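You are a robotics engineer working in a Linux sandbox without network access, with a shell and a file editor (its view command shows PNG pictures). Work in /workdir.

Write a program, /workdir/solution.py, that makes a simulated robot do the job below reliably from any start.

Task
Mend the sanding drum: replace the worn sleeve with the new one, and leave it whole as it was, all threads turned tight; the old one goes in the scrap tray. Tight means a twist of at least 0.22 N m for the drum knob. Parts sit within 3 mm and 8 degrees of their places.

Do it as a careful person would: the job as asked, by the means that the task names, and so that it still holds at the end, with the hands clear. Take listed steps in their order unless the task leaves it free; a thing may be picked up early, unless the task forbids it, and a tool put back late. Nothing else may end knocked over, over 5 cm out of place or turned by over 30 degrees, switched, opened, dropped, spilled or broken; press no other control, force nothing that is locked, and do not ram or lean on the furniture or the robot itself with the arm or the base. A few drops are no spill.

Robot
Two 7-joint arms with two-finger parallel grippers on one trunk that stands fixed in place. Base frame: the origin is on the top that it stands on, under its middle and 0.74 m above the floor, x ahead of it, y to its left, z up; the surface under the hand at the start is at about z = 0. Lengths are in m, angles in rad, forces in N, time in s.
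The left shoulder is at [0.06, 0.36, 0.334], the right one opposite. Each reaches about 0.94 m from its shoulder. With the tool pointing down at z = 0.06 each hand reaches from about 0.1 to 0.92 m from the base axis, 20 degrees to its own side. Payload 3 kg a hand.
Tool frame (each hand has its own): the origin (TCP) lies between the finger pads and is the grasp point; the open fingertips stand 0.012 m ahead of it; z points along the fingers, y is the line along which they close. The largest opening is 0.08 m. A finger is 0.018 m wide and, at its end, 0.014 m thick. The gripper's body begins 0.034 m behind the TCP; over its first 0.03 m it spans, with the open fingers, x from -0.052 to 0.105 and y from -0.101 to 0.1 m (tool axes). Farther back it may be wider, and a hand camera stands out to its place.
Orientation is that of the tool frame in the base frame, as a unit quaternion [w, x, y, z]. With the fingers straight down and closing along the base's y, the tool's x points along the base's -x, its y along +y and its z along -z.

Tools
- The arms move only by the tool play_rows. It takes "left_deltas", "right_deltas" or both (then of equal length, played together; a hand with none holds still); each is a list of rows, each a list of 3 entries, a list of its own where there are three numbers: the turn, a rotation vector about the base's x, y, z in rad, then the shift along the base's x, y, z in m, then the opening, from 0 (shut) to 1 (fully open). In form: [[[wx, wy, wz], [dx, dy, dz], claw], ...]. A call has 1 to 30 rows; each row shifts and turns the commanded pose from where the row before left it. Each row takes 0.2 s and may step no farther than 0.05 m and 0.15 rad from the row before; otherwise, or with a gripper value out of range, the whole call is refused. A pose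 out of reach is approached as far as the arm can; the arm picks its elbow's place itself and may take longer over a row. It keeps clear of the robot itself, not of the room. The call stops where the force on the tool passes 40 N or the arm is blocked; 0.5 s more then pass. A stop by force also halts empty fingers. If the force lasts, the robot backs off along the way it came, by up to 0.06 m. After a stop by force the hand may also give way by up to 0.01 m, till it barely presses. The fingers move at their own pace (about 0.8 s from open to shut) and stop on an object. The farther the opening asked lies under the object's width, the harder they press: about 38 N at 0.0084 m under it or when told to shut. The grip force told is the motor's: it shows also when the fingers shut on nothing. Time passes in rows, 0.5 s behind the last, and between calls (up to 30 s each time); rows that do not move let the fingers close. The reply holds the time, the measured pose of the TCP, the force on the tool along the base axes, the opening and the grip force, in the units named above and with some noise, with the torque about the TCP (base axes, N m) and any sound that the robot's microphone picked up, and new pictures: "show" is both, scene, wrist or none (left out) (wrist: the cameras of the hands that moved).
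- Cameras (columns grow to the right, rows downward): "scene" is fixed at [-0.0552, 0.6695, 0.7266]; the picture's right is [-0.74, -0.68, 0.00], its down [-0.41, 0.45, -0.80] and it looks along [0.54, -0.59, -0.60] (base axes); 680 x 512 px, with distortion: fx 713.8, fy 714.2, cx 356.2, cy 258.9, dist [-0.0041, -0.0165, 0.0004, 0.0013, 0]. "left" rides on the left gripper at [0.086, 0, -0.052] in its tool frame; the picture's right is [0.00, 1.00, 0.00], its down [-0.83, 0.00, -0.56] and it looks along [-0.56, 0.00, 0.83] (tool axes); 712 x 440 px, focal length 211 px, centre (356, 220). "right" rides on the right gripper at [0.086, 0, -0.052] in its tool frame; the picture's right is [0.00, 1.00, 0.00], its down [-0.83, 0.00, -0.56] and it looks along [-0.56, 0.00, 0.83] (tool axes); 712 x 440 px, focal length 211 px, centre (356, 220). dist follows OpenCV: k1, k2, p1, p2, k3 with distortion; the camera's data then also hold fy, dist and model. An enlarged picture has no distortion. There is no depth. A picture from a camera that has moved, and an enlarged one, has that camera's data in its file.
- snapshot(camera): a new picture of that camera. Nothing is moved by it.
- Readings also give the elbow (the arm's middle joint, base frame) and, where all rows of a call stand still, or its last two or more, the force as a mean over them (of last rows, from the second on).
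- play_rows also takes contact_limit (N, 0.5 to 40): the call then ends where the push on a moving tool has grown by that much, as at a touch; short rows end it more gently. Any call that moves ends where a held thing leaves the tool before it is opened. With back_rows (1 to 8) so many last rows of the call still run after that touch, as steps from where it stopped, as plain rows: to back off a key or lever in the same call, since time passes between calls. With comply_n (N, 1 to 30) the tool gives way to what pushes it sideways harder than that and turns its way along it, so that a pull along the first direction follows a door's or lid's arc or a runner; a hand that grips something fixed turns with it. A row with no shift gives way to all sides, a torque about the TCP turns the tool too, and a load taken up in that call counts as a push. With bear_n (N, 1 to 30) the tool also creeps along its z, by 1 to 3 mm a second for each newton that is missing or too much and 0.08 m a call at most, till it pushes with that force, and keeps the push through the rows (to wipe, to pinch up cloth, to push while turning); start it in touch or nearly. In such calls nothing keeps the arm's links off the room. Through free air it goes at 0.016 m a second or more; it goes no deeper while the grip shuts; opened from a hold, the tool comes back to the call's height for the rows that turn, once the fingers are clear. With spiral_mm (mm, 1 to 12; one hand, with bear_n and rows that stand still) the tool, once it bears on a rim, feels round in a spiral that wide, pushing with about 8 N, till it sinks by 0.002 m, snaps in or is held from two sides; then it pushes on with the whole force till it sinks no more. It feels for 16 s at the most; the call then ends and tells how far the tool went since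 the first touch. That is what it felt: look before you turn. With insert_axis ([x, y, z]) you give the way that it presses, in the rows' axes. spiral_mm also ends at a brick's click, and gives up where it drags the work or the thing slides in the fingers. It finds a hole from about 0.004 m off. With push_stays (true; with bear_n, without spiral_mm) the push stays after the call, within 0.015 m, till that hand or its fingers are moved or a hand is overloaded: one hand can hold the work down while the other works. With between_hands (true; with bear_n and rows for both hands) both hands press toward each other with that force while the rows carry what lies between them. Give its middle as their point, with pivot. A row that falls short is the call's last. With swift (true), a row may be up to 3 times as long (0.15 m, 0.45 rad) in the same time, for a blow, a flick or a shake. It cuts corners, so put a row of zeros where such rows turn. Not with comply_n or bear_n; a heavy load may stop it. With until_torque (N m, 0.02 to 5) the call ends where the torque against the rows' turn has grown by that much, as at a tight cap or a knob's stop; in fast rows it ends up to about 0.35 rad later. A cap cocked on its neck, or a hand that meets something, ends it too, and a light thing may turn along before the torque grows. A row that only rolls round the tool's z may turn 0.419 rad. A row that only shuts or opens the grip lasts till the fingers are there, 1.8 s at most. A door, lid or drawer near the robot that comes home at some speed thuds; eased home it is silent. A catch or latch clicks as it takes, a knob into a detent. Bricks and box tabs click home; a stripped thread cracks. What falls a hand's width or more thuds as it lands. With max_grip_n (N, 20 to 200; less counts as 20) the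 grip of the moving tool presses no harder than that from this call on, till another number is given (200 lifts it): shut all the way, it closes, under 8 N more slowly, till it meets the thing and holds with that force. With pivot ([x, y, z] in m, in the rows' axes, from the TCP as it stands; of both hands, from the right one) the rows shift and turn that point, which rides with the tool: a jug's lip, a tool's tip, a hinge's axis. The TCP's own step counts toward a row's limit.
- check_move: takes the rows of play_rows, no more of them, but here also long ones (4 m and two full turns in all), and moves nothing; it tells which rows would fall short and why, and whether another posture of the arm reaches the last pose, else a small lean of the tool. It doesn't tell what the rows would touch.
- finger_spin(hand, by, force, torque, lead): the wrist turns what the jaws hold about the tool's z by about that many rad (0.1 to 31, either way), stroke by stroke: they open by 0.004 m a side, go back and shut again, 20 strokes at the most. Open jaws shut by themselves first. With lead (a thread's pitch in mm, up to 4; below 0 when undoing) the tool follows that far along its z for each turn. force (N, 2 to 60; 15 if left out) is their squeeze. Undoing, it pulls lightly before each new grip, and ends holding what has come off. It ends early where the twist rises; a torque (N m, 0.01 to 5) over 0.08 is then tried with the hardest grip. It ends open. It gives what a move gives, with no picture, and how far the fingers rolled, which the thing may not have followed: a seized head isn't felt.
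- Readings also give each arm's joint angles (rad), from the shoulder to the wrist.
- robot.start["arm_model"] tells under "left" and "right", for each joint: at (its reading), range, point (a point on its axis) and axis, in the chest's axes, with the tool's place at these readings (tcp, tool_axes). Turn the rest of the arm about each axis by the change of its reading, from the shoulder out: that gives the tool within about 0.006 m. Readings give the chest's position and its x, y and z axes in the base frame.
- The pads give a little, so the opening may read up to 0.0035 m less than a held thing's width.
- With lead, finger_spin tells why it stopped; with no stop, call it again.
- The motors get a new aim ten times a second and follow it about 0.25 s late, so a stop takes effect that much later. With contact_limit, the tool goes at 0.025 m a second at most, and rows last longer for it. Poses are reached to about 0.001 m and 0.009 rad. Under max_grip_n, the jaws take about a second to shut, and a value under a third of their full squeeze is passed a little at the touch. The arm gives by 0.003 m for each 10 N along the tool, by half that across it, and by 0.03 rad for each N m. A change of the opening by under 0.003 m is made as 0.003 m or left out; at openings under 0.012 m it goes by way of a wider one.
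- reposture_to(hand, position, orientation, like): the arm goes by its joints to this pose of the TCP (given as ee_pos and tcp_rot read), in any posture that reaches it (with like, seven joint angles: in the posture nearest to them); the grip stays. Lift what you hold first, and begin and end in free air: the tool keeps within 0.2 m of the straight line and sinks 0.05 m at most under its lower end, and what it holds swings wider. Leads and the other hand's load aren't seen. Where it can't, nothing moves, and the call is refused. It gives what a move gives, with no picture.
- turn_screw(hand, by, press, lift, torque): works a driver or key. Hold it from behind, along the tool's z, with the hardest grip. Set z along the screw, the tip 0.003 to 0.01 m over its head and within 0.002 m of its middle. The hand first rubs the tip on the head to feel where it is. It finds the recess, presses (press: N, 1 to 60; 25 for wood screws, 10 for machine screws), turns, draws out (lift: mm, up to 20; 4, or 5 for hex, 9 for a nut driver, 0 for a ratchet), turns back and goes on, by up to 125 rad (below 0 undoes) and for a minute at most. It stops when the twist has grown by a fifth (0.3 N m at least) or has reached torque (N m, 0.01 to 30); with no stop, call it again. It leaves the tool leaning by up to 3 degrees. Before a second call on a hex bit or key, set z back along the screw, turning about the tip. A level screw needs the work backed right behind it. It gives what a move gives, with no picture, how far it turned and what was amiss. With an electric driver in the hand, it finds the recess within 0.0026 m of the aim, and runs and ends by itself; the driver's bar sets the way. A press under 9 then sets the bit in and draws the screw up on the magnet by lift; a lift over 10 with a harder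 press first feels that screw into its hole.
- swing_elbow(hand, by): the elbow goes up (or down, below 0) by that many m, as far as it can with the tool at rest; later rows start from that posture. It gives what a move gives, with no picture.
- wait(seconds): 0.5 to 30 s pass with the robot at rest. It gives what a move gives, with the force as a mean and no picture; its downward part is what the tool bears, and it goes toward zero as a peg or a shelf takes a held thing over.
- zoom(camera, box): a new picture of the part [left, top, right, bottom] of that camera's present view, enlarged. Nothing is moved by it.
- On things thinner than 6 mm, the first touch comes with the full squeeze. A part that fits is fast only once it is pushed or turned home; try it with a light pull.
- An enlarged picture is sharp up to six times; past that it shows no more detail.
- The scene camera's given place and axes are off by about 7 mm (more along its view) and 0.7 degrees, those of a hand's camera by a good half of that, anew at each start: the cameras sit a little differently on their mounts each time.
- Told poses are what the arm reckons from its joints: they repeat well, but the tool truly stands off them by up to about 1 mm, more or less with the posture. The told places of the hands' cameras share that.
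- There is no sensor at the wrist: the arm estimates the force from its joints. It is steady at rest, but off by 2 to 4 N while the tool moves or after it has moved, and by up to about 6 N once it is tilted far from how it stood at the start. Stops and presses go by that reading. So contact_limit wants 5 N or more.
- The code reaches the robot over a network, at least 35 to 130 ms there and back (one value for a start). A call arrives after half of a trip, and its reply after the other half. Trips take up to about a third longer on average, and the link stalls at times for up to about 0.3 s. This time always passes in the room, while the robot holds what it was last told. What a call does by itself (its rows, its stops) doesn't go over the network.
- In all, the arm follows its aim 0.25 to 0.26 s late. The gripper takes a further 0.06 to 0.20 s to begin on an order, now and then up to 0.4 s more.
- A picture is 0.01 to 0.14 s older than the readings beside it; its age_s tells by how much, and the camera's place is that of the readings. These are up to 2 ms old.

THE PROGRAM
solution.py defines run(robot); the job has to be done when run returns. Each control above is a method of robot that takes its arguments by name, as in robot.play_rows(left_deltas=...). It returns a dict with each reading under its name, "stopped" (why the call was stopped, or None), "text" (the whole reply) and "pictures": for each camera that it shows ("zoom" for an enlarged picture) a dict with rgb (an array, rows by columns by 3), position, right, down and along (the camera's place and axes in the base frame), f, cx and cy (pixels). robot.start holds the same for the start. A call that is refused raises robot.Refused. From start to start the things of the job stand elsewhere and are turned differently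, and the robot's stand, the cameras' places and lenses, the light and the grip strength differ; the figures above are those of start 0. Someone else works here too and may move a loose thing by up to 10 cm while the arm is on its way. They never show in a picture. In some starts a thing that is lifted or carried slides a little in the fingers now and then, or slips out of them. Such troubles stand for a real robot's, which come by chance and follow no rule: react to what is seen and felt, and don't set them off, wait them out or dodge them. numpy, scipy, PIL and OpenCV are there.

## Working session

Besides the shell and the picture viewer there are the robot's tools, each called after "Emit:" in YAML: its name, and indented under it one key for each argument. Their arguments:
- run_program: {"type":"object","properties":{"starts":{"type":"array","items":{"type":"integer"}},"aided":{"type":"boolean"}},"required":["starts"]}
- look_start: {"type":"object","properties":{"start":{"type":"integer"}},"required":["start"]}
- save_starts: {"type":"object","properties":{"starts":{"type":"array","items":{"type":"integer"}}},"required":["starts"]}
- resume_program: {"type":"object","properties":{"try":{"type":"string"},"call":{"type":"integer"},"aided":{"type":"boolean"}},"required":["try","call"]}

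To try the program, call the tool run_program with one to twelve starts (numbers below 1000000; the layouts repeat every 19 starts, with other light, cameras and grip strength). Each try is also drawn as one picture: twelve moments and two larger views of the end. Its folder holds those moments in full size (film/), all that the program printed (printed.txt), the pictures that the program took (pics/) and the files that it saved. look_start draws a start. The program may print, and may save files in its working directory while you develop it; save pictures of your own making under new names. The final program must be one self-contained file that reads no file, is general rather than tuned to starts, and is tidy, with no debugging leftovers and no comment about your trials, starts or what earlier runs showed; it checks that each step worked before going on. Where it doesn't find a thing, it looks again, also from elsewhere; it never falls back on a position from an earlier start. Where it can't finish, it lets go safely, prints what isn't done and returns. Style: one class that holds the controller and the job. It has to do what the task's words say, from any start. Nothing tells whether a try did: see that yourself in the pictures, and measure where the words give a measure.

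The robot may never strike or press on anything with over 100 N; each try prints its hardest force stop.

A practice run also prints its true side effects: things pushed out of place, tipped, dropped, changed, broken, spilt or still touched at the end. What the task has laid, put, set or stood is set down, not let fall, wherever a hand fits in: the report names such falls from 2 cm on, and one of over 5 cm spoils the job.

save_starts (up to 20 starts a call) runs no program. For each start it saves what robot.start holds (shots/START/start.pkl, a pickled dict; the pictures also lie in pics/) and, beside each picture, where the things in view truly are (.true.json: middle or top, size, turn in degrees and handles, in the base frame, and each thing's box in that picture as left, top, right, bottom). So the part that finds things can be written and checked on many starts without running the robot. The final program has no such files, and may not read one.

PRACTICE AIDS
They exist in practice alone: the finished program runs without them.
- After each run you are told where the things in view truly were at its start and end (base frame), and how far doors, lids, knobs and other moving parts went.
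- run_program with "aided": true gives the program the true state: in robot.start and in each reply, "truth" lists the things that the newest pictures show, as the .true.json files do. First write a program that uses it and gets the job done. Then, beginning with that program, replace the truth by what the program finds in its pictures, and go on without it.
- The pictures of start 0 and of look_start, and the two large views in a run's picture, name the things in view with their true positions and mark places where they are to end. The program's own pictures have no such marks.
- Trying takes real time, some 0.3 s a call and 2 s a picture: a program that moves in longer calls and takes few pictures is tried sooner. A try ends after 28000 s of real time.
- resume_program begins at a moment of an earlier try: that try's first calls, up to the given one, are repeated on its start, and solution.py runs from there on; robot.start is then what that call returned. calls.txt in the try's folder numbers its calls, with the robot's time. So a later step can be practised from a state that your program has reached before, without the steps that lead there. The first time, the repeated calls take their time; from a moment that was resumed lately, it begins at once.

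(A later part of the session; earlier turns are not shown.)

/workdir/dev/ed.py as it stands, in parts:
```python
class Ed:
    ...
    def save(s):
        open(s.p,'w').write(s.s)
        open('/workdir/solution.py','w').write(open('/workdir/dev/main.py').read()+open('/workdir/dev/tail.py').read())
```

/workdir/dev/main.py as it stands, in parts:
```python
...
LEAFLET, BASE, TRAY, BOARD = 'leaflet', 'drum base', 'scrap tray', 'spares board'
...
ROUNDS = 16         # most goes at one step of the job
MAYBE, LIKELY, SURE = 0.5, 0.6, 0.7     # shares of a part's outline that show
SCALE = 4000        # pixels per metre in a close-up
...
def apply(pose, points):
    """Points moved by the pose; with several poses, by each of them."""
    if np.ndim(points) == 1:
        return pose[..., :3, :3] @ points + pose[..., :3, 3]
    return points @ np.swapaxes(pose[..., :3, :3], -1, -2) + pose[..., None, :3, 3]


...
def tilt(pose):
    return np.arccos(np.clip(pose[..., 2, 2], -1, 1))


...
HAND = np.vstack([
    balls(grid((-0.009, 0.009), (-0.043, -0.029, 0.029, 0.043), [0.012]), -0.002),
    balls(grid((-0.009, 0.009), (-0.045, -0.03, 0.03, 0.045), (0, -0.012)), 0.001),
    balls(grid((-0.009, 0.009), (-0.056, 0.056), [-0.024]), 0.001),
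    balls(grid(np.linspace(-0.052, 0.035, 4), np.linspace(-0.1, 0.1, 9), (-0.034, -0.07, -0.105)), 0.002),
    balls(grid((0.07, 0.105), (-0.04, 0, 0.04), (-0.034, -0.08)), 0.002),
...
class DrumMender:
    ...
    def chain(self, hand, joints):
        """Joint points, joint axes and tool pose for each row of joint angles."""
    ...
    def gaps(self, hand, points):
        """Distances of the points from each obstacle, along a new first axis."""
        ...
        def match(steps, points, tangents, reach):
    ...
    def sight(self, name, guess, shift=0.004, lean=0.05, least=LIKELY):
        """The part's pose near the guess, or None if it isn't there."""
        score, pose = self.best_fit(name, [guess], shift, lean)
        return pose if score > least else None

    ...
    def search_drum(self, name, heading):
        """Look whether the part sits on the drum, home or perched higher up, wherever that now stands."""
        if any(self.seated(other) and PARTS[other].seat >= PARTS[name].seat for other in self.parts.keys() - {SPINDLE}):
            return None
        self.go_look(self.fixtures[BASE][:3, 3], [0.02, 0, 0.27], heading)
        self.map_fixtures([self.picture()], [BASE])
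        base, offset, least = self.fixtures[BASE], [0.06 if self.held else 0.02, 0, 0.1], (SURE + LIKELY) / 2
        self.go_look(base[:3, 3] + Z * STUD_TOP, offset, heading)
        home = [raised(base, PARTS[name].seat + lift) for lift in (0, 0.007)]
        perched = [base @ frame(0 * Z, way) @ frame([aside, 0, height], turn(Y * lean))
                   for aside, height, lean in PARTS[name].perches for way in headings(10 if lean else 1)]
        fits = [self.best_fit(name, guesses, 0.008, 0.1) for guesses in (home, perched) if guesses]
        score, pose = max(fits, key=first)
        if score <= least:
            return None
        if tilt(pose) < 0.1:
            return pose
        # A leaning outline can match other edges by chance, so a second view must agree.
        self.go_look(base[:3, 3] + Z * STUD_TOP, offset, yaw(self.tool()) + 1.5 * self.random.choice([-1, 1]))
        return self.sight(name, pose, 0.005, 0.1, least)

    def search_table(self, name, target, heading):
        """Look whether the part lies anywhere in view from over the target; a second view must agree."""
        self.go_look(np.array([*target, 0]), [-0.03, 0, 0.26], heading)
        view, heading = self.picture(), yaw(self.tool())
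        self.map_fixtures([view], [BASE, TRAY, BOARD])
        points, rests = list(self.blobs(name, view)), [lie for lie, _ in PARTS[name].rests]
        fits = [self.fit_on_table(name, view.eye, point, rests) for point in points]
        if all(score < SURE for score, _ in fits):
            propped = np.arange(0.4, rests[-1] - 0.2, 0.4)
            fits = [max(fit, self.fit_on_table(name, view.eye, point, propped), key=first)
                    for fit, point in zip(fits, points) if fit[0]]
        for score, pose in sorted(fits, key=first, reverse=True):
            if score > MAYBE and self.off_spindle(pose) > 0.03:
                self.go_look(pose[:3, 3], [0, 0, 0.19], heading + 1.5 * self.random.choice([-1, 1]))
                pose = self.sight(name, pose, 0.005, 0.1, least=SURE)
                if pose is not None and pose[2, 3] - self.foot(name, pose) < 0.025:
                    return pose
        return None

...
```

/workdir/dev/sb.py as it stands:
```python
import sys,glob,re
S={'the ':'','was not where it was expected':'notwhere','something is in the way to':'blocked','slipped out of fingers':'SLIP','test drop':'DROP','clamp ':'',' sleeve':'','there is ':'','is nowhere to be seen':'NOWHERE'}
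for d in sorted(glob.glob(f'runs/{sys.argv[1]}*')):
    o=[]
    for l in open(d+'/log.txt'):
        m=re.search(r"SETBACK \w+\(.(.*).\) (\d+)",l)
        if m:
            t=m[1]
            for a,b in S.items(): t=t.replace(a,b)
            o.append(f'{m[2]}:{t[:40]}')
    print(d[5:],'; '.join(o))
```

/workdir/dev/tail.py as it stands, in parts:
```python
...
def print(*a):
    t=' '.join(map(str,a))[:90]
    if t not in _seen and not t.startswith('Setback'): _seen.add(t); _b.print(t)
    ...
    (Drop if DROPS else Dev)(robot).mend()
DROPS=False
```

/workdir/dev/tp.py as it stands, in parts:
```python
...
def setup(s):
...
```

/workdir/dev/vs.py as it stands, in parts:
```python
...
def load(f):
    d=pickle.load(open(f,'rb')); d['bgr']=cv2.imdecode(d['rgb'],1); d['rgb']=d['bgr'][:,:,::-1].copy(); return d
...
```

```bash
cd /workdir && sed -i 's/^DROPS=False/DROPS=True/' dev/tail.py && cat dev/main.py dev/tail.py > solution.py && tail -1 solution.py; for s in 3077 3085 3096; do grep -B5 -A3 SETBACK runs/041_start$s/log.txt | cut -c1-200; echo; done
```

```text
DROPS=True
622 sight 57 knob  12 -1.00 FAIL None d None 
622 sight 58 knob  12 -1.00 FAIL None d None 
627   c repost r  [0.2649, 0.1465, 0.2078] w 0.0578 F [1.5, 0.8, 2.7] q [1.17, 0.16, 0.02, 2.21, 0.0, 0.77, -0.05] 
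628   c play_r r  [0.2641, 0.1473, 0.2078] w 0.0578 F [1.5, 0.4, 2.6] q [1.18, 0.16, 0.01, 2.21, -0.01, 0.77, -0.04] 
628 sight 59 knob  1 0.82  ([0.265, 0.1476, 0.0178], 1.1) d [0.3 0.9 0.1] 
628 SETBACK RuntimeError('the knob was not where it was expected') 0
628 TAKE knob right [0.265 0.148 0.03 ] lean 0.0 yaw 1.38
630   c play_r r  [0.2641, 0.1473, 0.2078] w 0.0578 F [1.5, 0.4, 2.6] q [1.18, 0.16, 0.01, 2.21, -0.01, 0.76, -0.04] 
631   c play_r r  [0.2658, 0.1476, 0.1194] w 0.0578 F [1.4, -0.2, 3.4] q [1.14, 0.34, 0.04, 2.23, -0.03, 0.58, -0.17] 

590 map [('spares board', [0.252, 0.264], 85)] missed ['drum base', 'scrap tray']
590 sight 53 knob  12 0.85  ([0.2859, 0.1481, 0.0195], 0.7) d [-2.1 -2.6 -3. ] 
596   c repost r  [0.286, 0.1484, 0.2094] w 0.0582 F [1.1, -1.5, 2.1] q [1.1, 0.18, 0.05, 2.17, -0.01, 0.79, -0.86] 
596   c play_r r  [0.2861, 0.1475, 0.2096] w 0.0582 F [1.2, -1.3, 1.7] q [1.1, 0.18, 0.05, 2.17, -0.01, 0.79, -0.86] 
596 sight 54 knob  1 0.85  ([0.2863, 0.1485, 0.0183], 1.2) d [ 0.4  0.5 -1.3] 
596 SETBACK RuntimeError('the knob was not where it was expected') 0
596 TAKE knob right [0.286 0.149 0.03 ] lean 0.0 yaw -2.09
598   c play_r r  [0.2861, 0.1475, 0.2095] w 0.0582 F [1.2, -1.4, 1.7] q [1.1, 0.18, 0.05, 2.17, -0.01, 0.79, -0.86] 
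602   c repost r  [0.286, 0.1485, 0.1197] w 0.0582 F [-0.7, -0.9, 2.5] q [1.07, 0.36, 0.08, 2.2, -0.05, 0.59, -3.0] 

531   c play_r l  [0.4514, -0.3384, 0.1284] w 0.0574 F [-0.4, 0.6, 1.7] q [1.06, 1.16, -0.0, 0.74, 0.0, 1.24, -3.13] 
531 sight 45 new sleeve  1 0.93  ([0.4506, -0.3358, 0.0375], 0.3) d [-0.6  2.6 -0.5] 
532   c play_r l  [0.4505, -0.3356, 0.1279] w 0.0574 F [0.9, 1.2, -1.8] q [1.06, 1.13, -0.0, 0.8, 0.0, 1.21, -3.13] 
535   c play_r l {'contact_limit': 7} [0.4501, -0.3354, 0.0918] w 0.0574 F [-1.0, 0.9, 2.0] q [1.06, 1.19, 0.0, 0.79, -0.0, 1.16, -3.12] ['stopped in row 11 (left hand): the force on the tool changed 
535   settled [ -0.5   0.2 -22.8] [0. 0. 0.] True
535 SETBACK RuntimeError('something is in the way to the new sleeve') 0
535 TAKE new sleeve left [ 0.451 -0.336  0.069] lean 0.0 yaw -2.35
536   c play_r l  [0.45, -0.3354, 0.0918] w 0.0574 F [-0.9, 0.7, 1.9] q [1.06, 1.19, 0.0, 0.79, -0.0, 1.16, -3.12] 
538   c play_r l  [0.4502, -0.3353, 0.1469] w 0.0574 F [-0.5, 1.5, 0.5] q [1.05, 1.11, 0.01, 0.8, -0.01, 1.24, -3.12] 
```

Emit:
run_program:
  starts: [3071,3082,3100,3101,3102,3103,3104,3105]
  aided: true

```text
start 3071: the program ran to its end; ended at 3700 s after 1652 calls; force stops 0; side effects: none; picture: runs/042_start3071/film.png
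truly, at the start (base frame, m): sanding drum middle [0.235, 0.035, 0.075], turned -73.0 degrees; new sleeve middle [0.341, 0.091, 0.021], turned -127.0 degrees; clamp disc middle [0.235, 0.035, 0.132], turned -73.0 degrees; drum knob middle [0.235, 0.035, 0.154], turned -73.0 degrees; worn sleeve middle [0.235, 0.035, 0.09], turned -73.0 degrees; scrap tray top [0.333, -0.227, 0.004], turned 103.0 degrees; leaflet middle [0.535, 0.069, 0.133], turned -92.0 degrees; spares board middle [0.299, 0.284, 0.012], turned -96.0 degrees; scrap tray middle [0.333, -0.227, 0.018], turned -77.0 degrees
truly, at the end (base frame, m): sanding drum middle [0.235, 0.033, 0.075], turned -58.0 degrees; new sleeve middle [0.235, 0.032, 0.09], turned -21.0 degrees; clamp disc middle [0.234, 0.032, 0.132], turned 31.0 degrees; drum knob middle [0.183, 0.031, 0.034], turned 78.0 degrees; worn sleeve middle [0.333, -0.229, 0.042], turned -35.0 degrees; scrap tray top [0.333, -0.227, 0.004], turned 103.0 degrees; spares board middle [0.299, 0.284, 0.012], turned -96.0 degrees
Not done: screw the knob tight; check the scrap tray

start 3082: the program ran to its end; ended at 1076 s after 535 calls; force stops 0; side effects: none; picture: runs/042_start3082/film.png
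truly, at the start (base frame, m): sanding drum middle [0.274, 0.143, 0.075], turned -139.0 degrees; new sleeve middle [0.366, 0.205, 0.021], turned 34.0 degrees; clamp disc middle [0.274, 0.143, 0.132], turned -139.0 degrees; drum knob middle [0.274, 0.143, 0.154], turned -139.0 degrees; worn sleeve middle [0.274, 0.143, 0.09], turned -139.0 degrees; scrap tray top [0.353, -0.139, 0.004], turned 68.0 degrees; leaflet middle [0.575, 0.018, 0.133], turned -86.0 degrees; scrap tray middle [0.353, -0.139, 0.018], turned -112.0 degrees; spares board middle [0.332, 0.362, 0.012], turned -80.0 degrees
truly, at the end (base frame, m): sanding drum middle [0.273, 0.14, 0.075], turned -139.0 degrees; new sleeve middle [0.273, 0.141, 0.09], turned -64.0 degrees; clamp disc middle [0.273, 0.14, 0.132], turned -170.0 degrees; drum knob middle [0.273, 0.14, 0.154], turned -69.0 degrees; worn sleeve middle [0.351, -0.141, 0.025], turned 68.0 degrees; scrap tray top [0.353, -0.14, 0.004], turned 68.0 degrees; spares board middle [0.332, 0.362, 0.012], turned -80.0 degrees
The drum is mended.

start 3100: the program ran to its end; ended at 884 s after 432 calls; force stops 0; side effects: drum worn was dropped, not set down; picture: runs/042_start3100/film.png
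truly, at the start (base frame, m): sanding drum middle [0.33, 0.022, 0.075], turned -111.0 degrees; new sleeve middle [0.293, 0.261, 0.047], turned -169.0 degrees; clamp disc middle [0.33, 0.022, 0.132], turned -111.0 degrees; drum knob middle [0.33, 0.022, 0.154], turned -111.0 degrees; worn sleeve middle [0.33, 0.022, 0.09], turned -111.0 degrees; scrap tray top [0.343, -0.244, 0.004], turned 88.0 degrees; scrap tray middle [0.343, -0.244, 0.018], turned -92.0 degrees; leaflet middle [0.563, 0.036, 0.133], turned -84.0 degrees; spares board middle [0.321, 0.263, 0.012], turned -97.0 degrees
truly, at the end (base frame, m): sanding drum middle [0.329, 0.021, 0.075], turned -111.0 degrees; new sleeve middle [0.329, 0.021, 0.09], turned -117.0 degrees; clamp disc middle [0.33, 0.021, 0.132], turned -142.0 degrees; drum knob middle [0.329, 0.021, 0.154], turned 175.0 degrees; worn sleeve middle [0.331, -0.283, 0.042], turned -111.0 degrees; scrap tray top [0.343, -0.244, 0.004], turned 88.0 degrees
The drum is mended.

start 3101: the program ran to its end; ended at 887 s after 441 calls; force stops 1, the hardest at 40 N; side effects: none; picture: runs/042_start3101/film.png
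truly, at the start (base frame, m): sanding drum middle [0.274, 0.143, 0.075], turned -139.0 degrees; new sleeve middle [0.366, 0.205, 0.021], turned 34.0 degrees; clamp disc middle [0.274, 0.143, 0.132], turned -139.0 degrees; drum knob middle [0.274, 0.143, 0.154], turned -139.0 degrees; worn sleeve middle [0.274, 0.143, 0.09], turned -139.0 degrees; scrap tray top [0.353, -0.139, 0.004], turned 68.0 degrees; leaflet middle [0.575, 0.018, 0.133], turned -86.0 degrees; spares board middle [0.332, 0.362, 0.012], turned -80.0 degrees; scrap tray middle [0.353, -0.139, 0.018], turned -112.0 degrees
truly, at the end (base frame, m): sanding drum middle [0.273, 0.14, 0.075], turned -138.0 degrees; new sleeve middle [0.273, 0.14, 0.09], turned 81.0 degrees; clamp disc middle [0.273, 0.14, 0.132], turned 136.0 degrees; drum knob middle [0.273, 0.14, 0.154], turned -59.0 degrees; worn sleeve middle [0.352, -0.137, 0.042], turned -71.0 degrees; scrap tray top [0.353, -0.139, 0.004], turned 68.0 degrees; spares board middle [0.332, 0.362, 0.012], turned -80.0 degrees
The drum is mended.

start 3102: the program ran to its end; ended at 949 s after 476 calls; force stops 0; side effects: none; picture: runs/042_start3102/film.png
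truly, at the start (base frame, m): sanding drum middle [0.388, 0.079, 0.075], turned -102.0 degrees; new sleeve middle [0.387, 0.348, 0.047], turned 150.0 degrees; clamp disc middle [0.388, 0.079, 0.132], turned -102.0 degrees; drum knob middle [0.388, 0.079, 0.154], turned -102.0 degrees; worn sleeve middle [0.388, 0.079, 0.09], turned -102.0 degrees; scrap tray top [0.324, -0.197, 0.004], turned 69.0 degrees; spares board middle [0.313, 0.315, 0.012], turned -76.0 degrees; leaflet middle [0.6, 0.061, 0.133], turned -89.0 degrees; scrap tray middle [0.324, -0.197, 0.018], turned -111.0 degrees
truly, at the end (base frame, m): sanding drum middle [0.385, 0.079, 0.075], turned -102.0 degrees; new sleeve middle [0.385, 0.079, 0.09], turned 165.0 degrees; clamp disc middle [0.385, 0.078, 0.132], turned -111.0 degrees; drum knob middle [0.385, 0.079, 0.154], turned 69.0 degrees; worn sleeve middle [0.325, -0.196, 0.042], turned -140.0 degrees; scrap tray top [0.324, -0.197, 0.004], turned 69.0 degrees; spares board middle [0.313, 0.315, 0.012], turned -76.0 degrees
The drum is mended.

start 3103: the program ran to its end; ended at 920 s after 419 calls; force stops 0; side effects: none; picture: runs/042_start3103/film.png
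truly, at the start (base frame, m): sanding drum middle [0.273, -0.043, 0.075], turned -135.0 degrees; new sleeve middle [0.483, 0.25, 0.021], turned 98.0 degrees; clamp disc middle [0.273, -0.043, 0.132], turned -135.0 degrees; drum knob middle [0.273, -0.043, 0.154], turned -135.0 degrees; worn sleeve middle [0.273, -0.043, 0.09], turned -135.0 degrees; scrap tray top [0.354, -0.359, 0.004], turned 84.0 degrees; spares board middle [0.344, 0.208, 0.012], turned -82.0 degrees; leaflet middle [0.6, -0.196, 0.133], turned -87.0 degrees; scrap tray middle [0.354, -0.359, 0.018], turned -96.0 degrees
truly, at the end (base frame, m): sanding drum middle [0.271, -0.045, 0.075], turned -135.0 degrees; new sleeve middle [0.271, -0.045, 0.09], turned -102.0 degrees; clamp disc middle [0.271, -0.045, 0.132], turned -98.0 degrees; drum knob middle [0.271, -0.045, 0.154], turned -121.0 degrees; worn sleeve middle [0.367, -0.332, 0.042], turned -134.0 degrees; scrap tray top [0.354, -0.36, 0.004], turned 84.0 degrees; scrap tray middle [0.354, -0.36, 0.018], turned -96.0 degrees
The drum is mended.

start 3104: the program ran to its end; ended at 790 s after 371 calls; force stops 0; side effects: none; picture: runs/042_start3104/film.png
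truly, at the start (base frame, m): sanding drum middle [0.274, 0.001, 0.075], turned -114.0 degrees; new sleeve middle [0.314, 0.285, 0.047], turned -149.0 degrees; clamp disc middle [0.274, 0.001, 0.132], turned -114.0 degrees; drum knob middle [0.274, 0.001, 0.154], turned -114.0 degrees; worn sleeve middle [0.274, 0.001, 0.09], turned -114.0 degrees; scrap tray top [0.266, -0.315, 0.004], turned 85.0 degrees; leaflet middle [0.535, -0.032, 0.133], turned -90.0 degrees; spares board middle [0.253, 0.264, 0.012], turned -92.0 degrees; scrap tray middle [0.266, -0.315, 0.018], turned -95.0 degrees
truly, at the end (base frame, m): sanding drum middle [0.274, -0.002, 0.075], turned -114.0 degrees; new sleeve middle [0.274, -0.002, 0.09], turned 159.0 degrees; clamp disc middle [0.274, -0.003, 0.132], turned -158.0 degrees; drum knob middle [0.274, -0.002, 0.154], turned -80.0 degrees; worn sleeve middle [0.272, -0.317, 0.042], turned -89.0 degrees; scrap tray top [0.266, -0.315, 0.004], turned 85.0 degrees; scrap tray middle [0.266, -0.315, 0.018], turned -95.0 degrees
The drum is mended.

start 3105: the program ran to its end; ended at 1004 s after 481 calls; force stops 0; side effects: none; picture: runs/042_start3105/film.png
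truly, at the start (base frame, m): sanding drum middle [0.336, -0.021, 0.075], turned -111.0 degrees; new sleeve middle [0.399, 0.265, 0.047], turned -118.0 degrees; clamp disc middle [0.336, -0.021, 0.132], turned -111.0 degrees; drum knob middle [0.336, -0.021, 0.154], turned -111.0 degrees; worn sleeve middle [0.336, -0.021, 0.09], turned -111.0 degrees; scrap tray top [0.34, -0.226, 0.004], turned 106.0 degrees; spares board middle [0.413, 0.269, 0.012], turned -107.0 degrees; scrap tray middle [0.34, -0.226, 0.018], turned -74.0 degrees; leaflet middle [0.651, 0.067, 0.133], turned -92.0 degrees
truly, at the end (base frame, m): sanding drum middle [0.335, -0.023, 0.075], turned -111.0 degrees; new sleeve middle [0.335, -0.023, 0.09], turned -43.0 degrees; clamp disc middle [0.336, -0.023, 0.132], turned -61.0 degrees; drum knob middle [0.335, -0.023, 0.154], turned -9.0 degrees; worn sleeve middle [0.34, -0.228, 0.042], turned -144.0 degrees; scrap tray top [0.34, -0.227, 0.004], turned 106.0 degrees
The drum is mended.
```

```bash
cd /workdir && python3 dev/sb.py 042 | cut -c1-250; grep -B4 -A3 -m1 "passed its limit" runs/042_start3101/log.txt | cut -c1-220; grep -n "TAKE\|DROP\|SETBACK\|STEP tigh" runs/042_start3071/log.txt | sed -n '/STEP tigh/,$p' | head -12 | cut -c1-140; ls runs/042_start3071/state*; cat dev/why.py
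```

```text
042_start3071 0:knob SLIP; 1:DROP knob; 2:new SLIP; 3:new notwhere; 4:DROP disc; 5:DROP disc; 6:knob NOWHERE; 7:knob NOWHERE; 8:knob NOWHERE; 9:no way to take knob; 10:no way to take knob; 11:knob NOWHERE; 12:no way to take knob; 13:knob NOWHERE; 14:
042_start3082 0:DROP worn; 1:no clear way; 2:DROP new; 3:DROP new; 4:DROP knob; 5:DROP knob
042_start3100 0:DROP disc; 1:DROP worn; 2:DROP new
042_start3101 0:DROP disc; 1:DROP worn; 2:hand did not get where it was sent; 3:DROP disc
042_start3102 0:DROP disc; 1:DROP disc; 2:disc notwhere; 3:DROP knob; 4:DROP knob
042_start3103 0:DROP knob; 1:DROP worn; 2:DROP disc
042_start3104 0:disc notwhere
042_start3105 0:DROP knob; 1:DROP new; 2:DROP disc; 3:disc notwhere; 4:DROP disc
478   c repost l  [0.3492, 0.2315, 0.0865] w 0.0581 F [2.7, 2.9, 0.1] q [0.12, -0.03, 0.24, 2.93, 2.27, 0.53, 0.3] 
478   c play_r l  [0.3493, 0.2311, 0.0866] w 0.0581 F [2.6, 2.6, 0.1] q [0.12, -0.03, 0.24, 2.93, 2.27, 0.53, 0.29] 
478 sight 45 new sleeve  1 0.91  ([0.3659, 0.204, 0.0218], 89.8) d [-0.7 -1.5  0.6] err [ 1.5 -0.2  0.2] truetilt 90
480   c play_r l  [0.349, 0.2301, 0.0868] w 0.0581 F [2.7, 3.0, 0.1] q [0.12, -0.03, 0.24, 2.93, 2.28, 0.52, 0.29] 
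483   c play_r l {'contact_limit': 7} [0.3493, 0.2294, 0.0289] w 0.0581 F [1.5, 2.3, 1.2] q [0.1, 0.24, 0.19, 2.83, 2.41, 0.61, 0.03] ['stops so far: 1, the hardest at 40 N', 'stopped in row 15 (left hand): the force on 
483   settled [ 1.7 -0.2 -1. ] [-7. -6. -4.] True
483 sight 46 new sleeve  1 0.91  ([0.3656, 0.2044, 0.0217], 90.0) d [-0.2  0.4 -0.1] err [ 1.1 -0.2 -0. ] truetilt 90
484   c play_r l {'contact_limit': 7} [0.3492, 0.2294, 0.0291] w 0.0581 F [1.9, 1.6, 0.6] q [0.1, 0.24, 0.18, 2.84, 2.42, 0.62, 0.02] ['stops so far: 1, the hardest at 40 N', 'stopped in row 1 (left hand): the force on t
485:825 STEP tighten  real 577
588:1085 SETBACK RuntimeError('the knob is nowhere to be seen') 6
802:1590 SETBACK RuntimeError('the knob is nowhere to be seen') 7
903:1825 SETBACK RuntimeError('the knob is nowhere to be seen') 8
1010:2039 SETBACK RuntimeError('there is no way to take the knob') 9
1019:2065 SETBACK RuntimeError('there is no way to take the knob') 10
1135:2323 SETBACK RuntimeError('the knob is nowhere to be seen') 11
1192:2458 SETBACK RuntimeError('there is no way to take the knob') 12
1293:2671 SETBACK RuntimeError('the knob is nowhere to be seen') 13
1397:2857 SETBACK RuntimeError('the knob is nowhere to be seen') 14
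1455:3050 SETBACK RuntimeError('there is no way to take the knob') 15
1532:3235 SETBACK RuntimeError('there is no way to take the knob') 16
runs/042_start3071/state0.pkl
runs/042_start3071/state1.pkl
runs/042_start3071/state2.pkl
runs/042_start3071/state3.pkl
runs/042_start3071/state4.pkl
runs/042_start3071/state5.pkl
runs/042_start3071/state6.pkl
runs/042_start3071/state7.pkl
runs/042_start3071/state8.pkl
import sys; sys.path.insert(0,'dev'); from tf import *
def state(path):
    m=mender(); m.__dict__.update(pickle.load(open(path,'rb'))); m.arms=m.now['arm_model']; return m
if __name__=='__main__':
    m=state(sys.argv[1]); h=m.hand; goal=m.failed[h][-1]; m.failed[h]=[]
    print(h,'start',m.tool()[:3,3].round(3),round(float(yaw(m.tool())),2),round(float(np.pi-tilt(m.tool())),2),'goal',goal[:3,3].round(3),round(float(yaw(goal)),2),round(float(np.pi-tilt(goal)),2),m.solve(h,goal[None])[0].round(2), m.now[h+'_joint angles'])
    orig=m.rate
    def rate(hand,tools,seeds=None,laden=False,margin=0.1):
        c,j=orig(hand,tools,seeds,laden,margin); print(tools[[0,-1],2,3].round(2),c[::2].round(0).astype(int).tolist())
        m.last=tools,j,c; return c,j
    m.rate=rate
    try: m.route(goal)
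    except RuntimeError as e: print(e)
    tools,j,c=m.last; i=c.argmax(); print(i,tools[i,:3,3].round(3),yaw(tools[i]).round(2),j[i].round(2))
    g=m.gaps(h,apply(tools[i],HAND[:,:3]))-HAND[:,3]; k=g.min(1).argmin(); print('gap',g.min().round(3),'obst',k,m.obstacles(h)[k][0][:3,3].round(2),m.obstacles(h)[k][1],'ball',HAND[g[k].argmin()])
```

```bash
cd /workdir && sed -n 478,590p runs/042_start3071/log.txt | grep -v "  c " | grep -v " map " | cut -c1-150 | awk 'NR<8 || $6>0.45' | head -30; grep -n "sight.*knob" runs/042_start3071/log.txt | awk '$6>0.68 && NR>60' | head -8 | cut -c1-170
```

```text
825 sight 87 clamp disc  2 0.89  ([0.2334, 0.0302, 0.1335], 1.0) d [-6.6 -5.8  1.5] err [ 1.  -1.6 -1.5] truetilt 0
825 sight 88 clamp disc  31 0.88  ([0.2332, 0.0301, 0.1341], 1.1) d [ -6.8  -5.9 -14.9] err [ 1.3 -1.6 -2.1] truetilt 0
825 STEP tighten  real 577
831 sight 89 knob  12 0.65  ([0.1834, 0.0291, 0.031], 89.0) d [1.7 0.5 8.5] err [-0.4 -1.9  3. ] truetilt 90
831 sight 90 knob  70 0.65  ([0.1845, 0.029, 0.0292], 93.1) d [3.  0.5 4.7] err [-1.5 -2.   4.8] truetilt 90
854 sight 91 knob  1 0.67  ([0.1821, 0.0272, 0.0314], 88.8) d [-1.3 -1.8  0.4] err [-3.9 -0.2  2.6] truetilt 90
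863 sight 92 knob  2 0.00 FAIL ([0.2158, 0.032, 0.1546], 2.1) d [-16.2   0.    0.1] err [ -33.1    1.4 -120.6] truetilt 90
868 sight 94 knob  12 0.68  ([0.1824, 0.0313, 0.0305], 90.4) d [ 9.1 -3.9  8. ] err [-0.3  0.7  3.5] truetilt 90
868 sight 95 knob  70 0.67  ([0.1823, 0.0316, 0.0302], 90.5) d [ 8.5 -2.8  5.6] err [-0.6  0.8  3.8] truetilt 90
895 sight 97 knob  12 0.52 FAIL ([0.1759, 0.0236, 0.0189], 89.9) d [ 3.6  0.8 -3.6] err [-9.8 -3.1 15.1] truetilt 90
895 sight 100 knob  70 0.63  ([0.181, 0.0273, 0.0314], 90.5) d [7.7 3.7 6.9] err [-4.1 -0.2  2.6] truetilt 90
895 sight 101 knob  70 0.59 FAIL ([0.0856, -0.6368, 0.0314], 159.0) d [-2.9  2.4  6.8] err [-642.9  205.     2.6] truetilt 90
951 sight 103 knob  1 0.65  ([0.1831, 0.0281, 0.0323], 88.9) d [2.  0.8 0.8] err [-1.8 -2.4  1.4] truetilt 90
1009 sight 111 knob  12 0.66  ([0.1821, 0.0306, 0.0303], 90.5) d [ 6.7 -3.3  7.8] err [0.1 0.8 3.7] truetilt 90
1009 sight 112 knob  70 0.66  ([0.1822, 0.0305, 0.0306], 90.4) d [ 6.1 -2.8  6. ] err [0.1 0.8 3.5] truetilt 90
1031 sight 113 knob  1 0.67  ([0.1839, 0.0302, 0.0302], 90.8) d [ 1.7 -0.4 -0.4] err [-0.3 -1.1  3.9] truetilt 90
1037 sight 114 knob  12 0.66  ([0.1816, 0.028, 0.0304], 90.4) d [7.7 1.7 7.9] err [-1.8  2.2  4.1] truetilt 90
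1037 sight 117 knob  70 0.67  ([0.1817, 0.0281, 0.0306], 90.4) d [7.2 1.2 6.1] err [-1.7  2.1  3.8] truetilt 90
1037 sight 118 knob  70 0.59 FAIL ([0.1018, -0.6212, 0.0348], 159.7) d [12.7 10.9 10.2] err [-334.1  562.    66.4] truetilt 90
1074 sight 119 knob  1 0.68  ([0.182, 0.0275, 0.0319], 88.6) d [ 0.3 -0.6  1.2] err [-3.6 -0.4  2.1] truetilt 90
1085 SETBACK RuntimeError('the knob is nowhere to be seen') 6
615:1115 sight 127 knob  70 0.69  ([0.1842, 0.0545, 0.0294], 86.9) d [ -0.1 -15.8   4.8] err [-23.6   0.4   4.6] truetilt 90
664:1237 sight 136 knob  1 0.69  ([0.182, 0.0279, 0.033], 87.5) d [-0.9 -0.9 -1.6] err [-3.3 -0.3  1. ] truetilt 90
688:1309 sight 146 knob  1 0.72  ([0.1822, 0.0282, 0.0326], 89.7) d [2.5 1.5 5.1] err [-2.5  0.5  1.9] truetilt 90
696:1339 sight 149 knob  1 0.70  ([0.1821, 0.0284, 0.0336], 88.1) d [-1.3 -0.4  0.3] err [-2.7 -0.4  0.4] truetilt 90
717:1381 sight 158 knob  70 0.71  ([0.182, 0.028, 0.0331], 88.7) d [5.9 3.1 8.5] err [-3.2  0.4  0.9] truetilt 90
829:1621 sight 189 knob  70 0.70  ([0.1843, 0.045, 0.0298], 90.0) d [ -0.4 -23.2   5.2] err [-14.1  -0.3   4.2] truetilt 90
971:1936 sight 217 knob  1 0.71  ([0.1826, 0.0286, 0.0339], 89.2) d [ 0.5 -1.9  3.2] err [-2.2  0.8  0.6] truetilt 90
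982:1984 sight 223 knob  1 0.69  ([0.1829, 0.0287, 0.035], 89.4) d [-0.2  0.5  2.3] err [ 1.6 -1.6 -0.9] truetilt 90
```

View /workdir/runs/042_start3071/film.png

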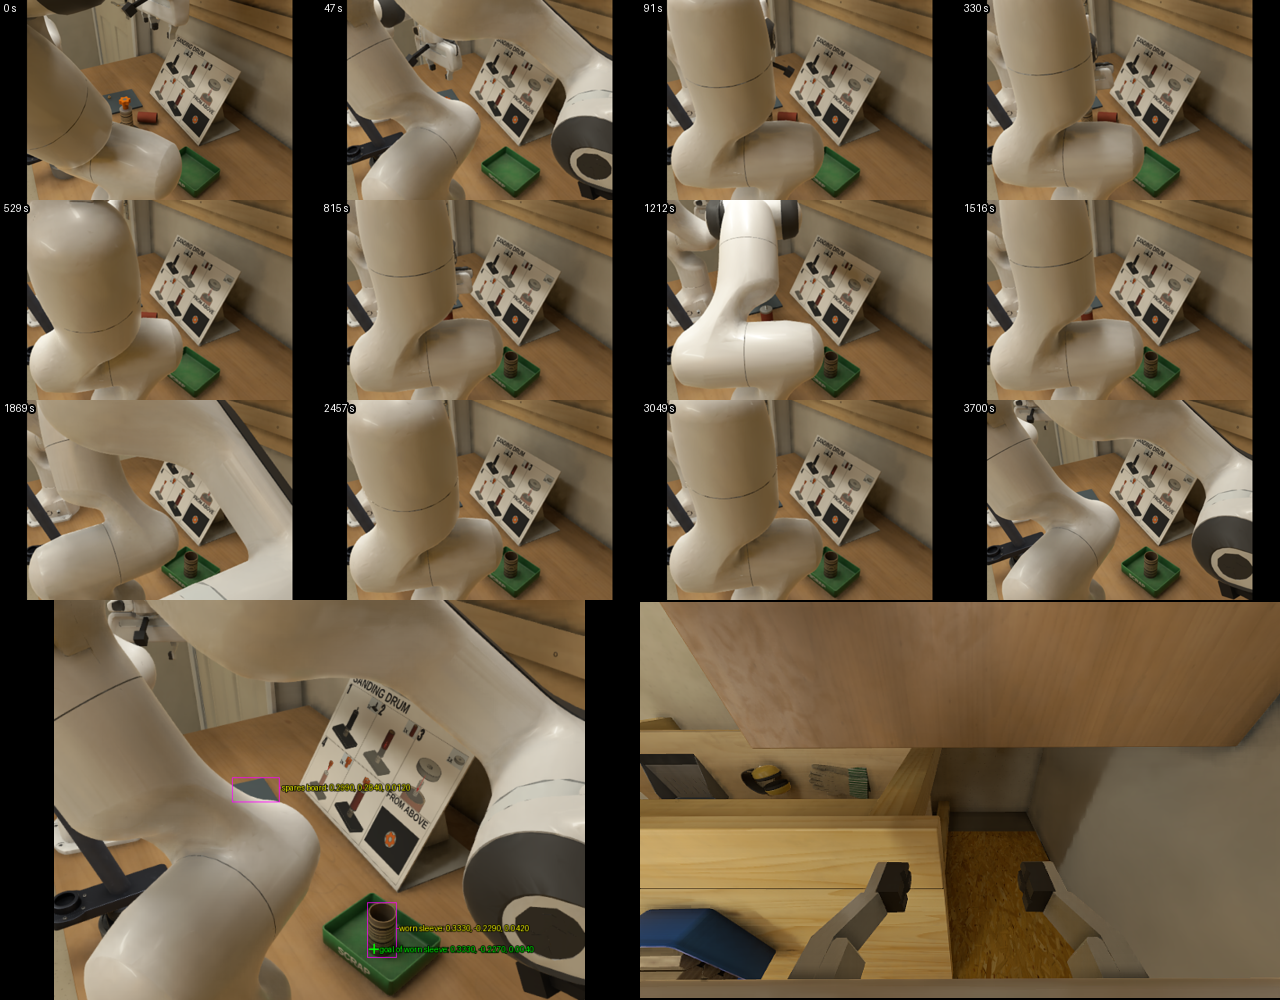

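```bash
cd /workdir && python3 - <<'EOF'
import glob,re,collections,numpy as np
H=collections.defaultdict(list)
for f in sorted(glob.glob('runs/02[6-9]_*/log.txt')+glob.glob('runs/0[34]*/log.txt')):
    prev=None
    for l in open(f):
        m=re.match(r'\d+ sight (\d+) ([a-z ]+?) (held)? ?(\d+) (-?[\d.]+) (FAIL)? ?\(\[(.*?)\], ([\d.]+)\) d \[(.*?)\] err \[(.*?)\]',l)
        if ' map ' in l: prev='map'
        if 'TAKE' in l or 'LOWER' in l: prev=None
        if not m: continue
        n=int(m[4]); name=m[2].strip(); e=np.linalg.norm([float(x) for x in m[10].split()])
        if n==1 and prev=='multi' and name!='spindle': H[name,e<12].append((float(m[5]),f[5:18],m[1],m[7]))
        if n>1 and prev and n not in (2,21,31) or (n==2 and name=='clamp disc' and False): prev='multi'
for k in sorted(H):
    v=sorted(H[k]); print(k,len(v),[x[0] for x in v[:14]] if k[1] else v[-5:])
EOF
```

```text
('clamp disc', np.False_) 2 [(0.0, '042_start3105', '62', '0.5201, -0.0595, 0.0285'), (0.0, '042_start3105', '63', '0.6201, 0.3697, 0.0165')]
('clamp disc', np.True_) 24 [0.81, 0.82, 0.83, 0.83, 0.84, 0.84, 0.84, 0.85, 0.85, 0.86, 0.86, 0.86, 0.86, 0.86]
('knob', np.False_) 106 [(0.0, '042_start3071', '46', '0.0323, -0.6479, 0.031'), (0.2, '038_start3034', '368', '-0.0191, 0.116, 0.0369'), (0.24, '038_start3034', '251', '-0.0148, 0.128, 0.0268'), (0.49, '042_start3071', '328', '0.162, 0.0346, 0.0331'), (0.57, '042_start3071', '264', '0.1607, 0.0345, 0.0359')]
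('knob', np.True_) 153 [0.0, 0.0, 0.25, 0.26, 0.39, 0.4, 0.43, 0.44, 0.44, 0.44, 0.44, 0.46, 0.62, 0.64]
('new sleeve', np.False_) 2 [(0.52, '032_start3025', '20', '0.3636, 0.2069, 0.0045'), (0.68, '032_start3022', '56', '0.3329, -0.2621, 0.0245')]
('new sleeve', np.True_) 101 [0.78, 0.8, 0.8, 0.82, 0.82, 0.82, 0.82, 0.82, 0.82, 0.83, 0.83, 0.83, 0.83, 0.83]
('worn sleeve', np.False_) 13 [(0.32, '031_start3006', '42', '0.3792, 0.1843, 0.0124'), (0.37, '031_start3006', '58', '0.3656, 0.093, 0.0223'), (0.39, '031_start3006', '80', '0.306, 0.1588, 0.0279'), (0.45, '031_start3006', '82', '0.5641, 0.308, 0.0283'), (0.48, '031_start3006', '57', '0.3206, 0.137, 0.0189')]
('worn sleeve', np.True_) 14 [0.72, 0.75, 0.76, 0.8, 0.83, 0.84, 0.86, 0.87, 0.87, 0.88, 0.88, 0.89, 0.89, 0.9]
```

```bash
cd /workdir && grep -n -B12 -A9 -m1 "hardest at 40" runs/042_start3101/log.txt | grep -v repost | cut -c1-330 | sed "s/'stops so far[^']*', //" | tail -15; python3 - <<'EOF'
import sys; sys.path.insert(0,'dev'); from tp import *
np.set_printoptions(precision=3,suppress=True,linewidth=170)
st=pickle.load(open('runs/042_start3101/state2.pkl','rb')); m=setup(4); m.__dict__.update({k:v for k,v in st.items() if k!='now'}); m.now.update(st['now']); m.arms=m.now['arm_model']
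print({k:(v[:3,3],round(float(tilt(v)),2)) for k,v in m.parts.items()})
P,A,T=m.chain('left',np.array([[0.1,0.24,0.19,2.83,2.41,0.61,0.03]])); T=T[0]; print(T[:3],P[0,3:],A[0,5])
pts=apply(T,HAND[:,:3]); g=m.gaps('left',pts)-HAND[:,3]; print(g.min(axis=1),g.argmin(axis=1)); i=np.argsort(pts[:,2]-HAND[:,3])[:3]; print(HAND[i],pts[i])
EOF
```

```text
276-470   c play_r r  [0.2497, -0.6406, 0.2605] w 0.0585 F [-0.8, -0.1, 1.8] q [-0.94, -0.57, -0.04, 2.82, -0.02, 0.89, -1.48] 
277-471   c play_r l  [0.2501, 0.6394, 0.2605] w 0.0581 F [0.3, 1.5, -2.1] q [-0.97, -0.57, 0.0, 2.82, -0.0, 0.89, 1.65] 
282-478   c play_r l  [0.3493, 0.2311, 0.0866] w 0.0581 F [2.6, 2.6, 0.1] q [0.12, -0.03, 0.24, 2.93, 2.27, 0.53, 0.29] 
283-478 sight 45 new sleeve  1 0.91  ([0.3659, 0.204, 0.0218], 89.8) d [-0.7 -1.5  0.6] err [ 1.5 -0.2  0.2] truetilt 90
284-480   c play_r l  [0.349, 0.2301, 0.0868] w 0.0581 F [2.7, 3.0, 0.1] q [0.12, -0.03, 0.24, 2.93, 2.28, 0.52, 0.29] 
285:483   c play_r l {'contact_limit': 7} [0.3493, 0.2294, 0.0289] w 0.0581 F [1.5, 2.3, 1.2] q [0.1, 0.24, 0.19, 2.83, 2.41, 0.61, 0.03] ['stopped in row 15 (left hand): the force on the tool passed its limit at 40 N (the readings are from after the']
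286-483   settled [ 1.7 -0.2 -1. ] [-7. -6. -4.] True
287-483 sight 46 new sleeve  1 0.91  ([0.3656, 0.2044, 0.0217], 90.0) d [-0.2  0.4 -0.1] err [ 1.1 -0.2 -0. ] truetilt 90
288-484   c play_r l {'contact_limit': 7} [0.3492, 0.2294, 0.0291] w 0.0581 F [1.9, 1.6, 0.6] q [0.1, 0.24, 0.18, 2.84, 2.42, 0.62, 0.02] ['stopped in row 1 (left hand): the force on the tool changed by as much as was asked; the commanded pose now li']
289-484   settled [ 2.2 -0.2 -1. ] [-2.  2.  3.] True
290-486   c play_r l {'max_grip_n': 20} [0.3495, 0.2293, 0.0289] w 0.0416 F [2.0, 1.4, -0.8] q [0.1, 0.24, 0.19, 2.83, 2.41, 0.61, 0.03] ['stops so far: 1, the hardest at 40 N']
291-490   c play_r l  [0.3495, 0.2289, 0.2799] w 0.0416 F [1.2, 2.3, -1.7] q [1.43, -1.0, -0.83, 2.78, 2.24, -0.58, 0.29] ['stops so far: 1, the hardest at 40 N']
293-492   c play_r l  [0.3647, 0.2523, 0.2795] w 0.0416 F [1.6, 1.1, -1.5] q [1.38, -1.12, -0.96, 2.75, 2.28, -0.57, -0.34] ['stops so far: 1, the hardest at 40 N']
294-494   c play_r l  [0.3785, 0.2814, 0.281] w 0.0416 F [2.4, 1.3, 0.0] q [1.31, -1.16, -1.13, 2.64, 2.52, -0.57, -1.3] ['stops so far: 1, the hardest at 40 N']
{'spindle': (array([0.273, 0.141, 0.1  ]), 0.0), 'knob': (array([0.39 , 0.053, 0.019]), 0.0), 'clamp disc': (array([ 0.18 , -0.009,  0.004]), 0.0), 'worn sleeve': (array([ 0.353, -0.136,  0.042]), 0.0)}
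[[ 0.422 -0.836  0.35   0.351]
 [-0.641 -0.548 -0.538  0.228]
 [ 0.642  0.002 -0.767  0.03 ]] [[0.211 0.329 0.622]
 [0.314 0.282 0.245]
 [0.314 0.282 0.245]
 [0.316 0.282 0.107]] [-0.849 -0.529 -0.017]
[0.037 0.455 0.247 0.272 0.45  0.682 0.081 0.244 0.005 0.352 0.268 0.217 0.22  0.012 0.047 0.007 0.124 0.142 0.189 0.274] [152 133 133 133 133 146 109 109   3 133 146 146 146  28 134 133 146 146 133 146]
[[-0.009 -0.043  0.012 -0.002]
 [-0.009 -0.029  0.012 -0.002]
 [-0.009  0.029  0.012 -0.002]] [[0.388 0.251 0.015]
 [0.376 0.243 0.015]
 [0.327 0.211 0.015]]
```

```bash
cd /workdir && python3 - <<'EOF'
import sys; sys.path.insert(0,'dev'); from ed import Ed
e=Ed('dev/main.py')
e.rep('''MAYBE, LIKELY, SURE = 0.5, 0.6, 0.7     # shares''','''MAYBE, LIKELY, FOUND, SURE = 0.5, 0.6, 0.65, 0.7    # shares''')
e.rep('''        base, offset, least = self.fixtures[BASE], [0.06 if self.held else 0.02, 0, 0.1], (SURE + LIKELY) / 2
''','''        base, offset = self.fixtures[BASE], [0.06 if self.held else 0.02, 0, 0.1]
''')
e.rep('''        if score <= least:
            return None
        if tilt''','''        if score < FOUND:
            return None
        if tilt''')
e.rep('''self.sight(name, pose, 0.005, 0.1, least)''','''self.sight(name, pose, 0.005, 0.1, least=FOUND)''')
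e.rep('''self.sight(name, pose, 0.005, 0.1, least=SURE)''','''self.sight(name, pose, 0.005, 0.1, least=FOUND)''')
e.save()
EOF
sed -i 's/^DROPS=True/DROPS=False/' dev/tail.py && cat dev/main.py dev/tail.py > solution.py; awk 'length>120' dev/main.py
```

```text
(no output)
```

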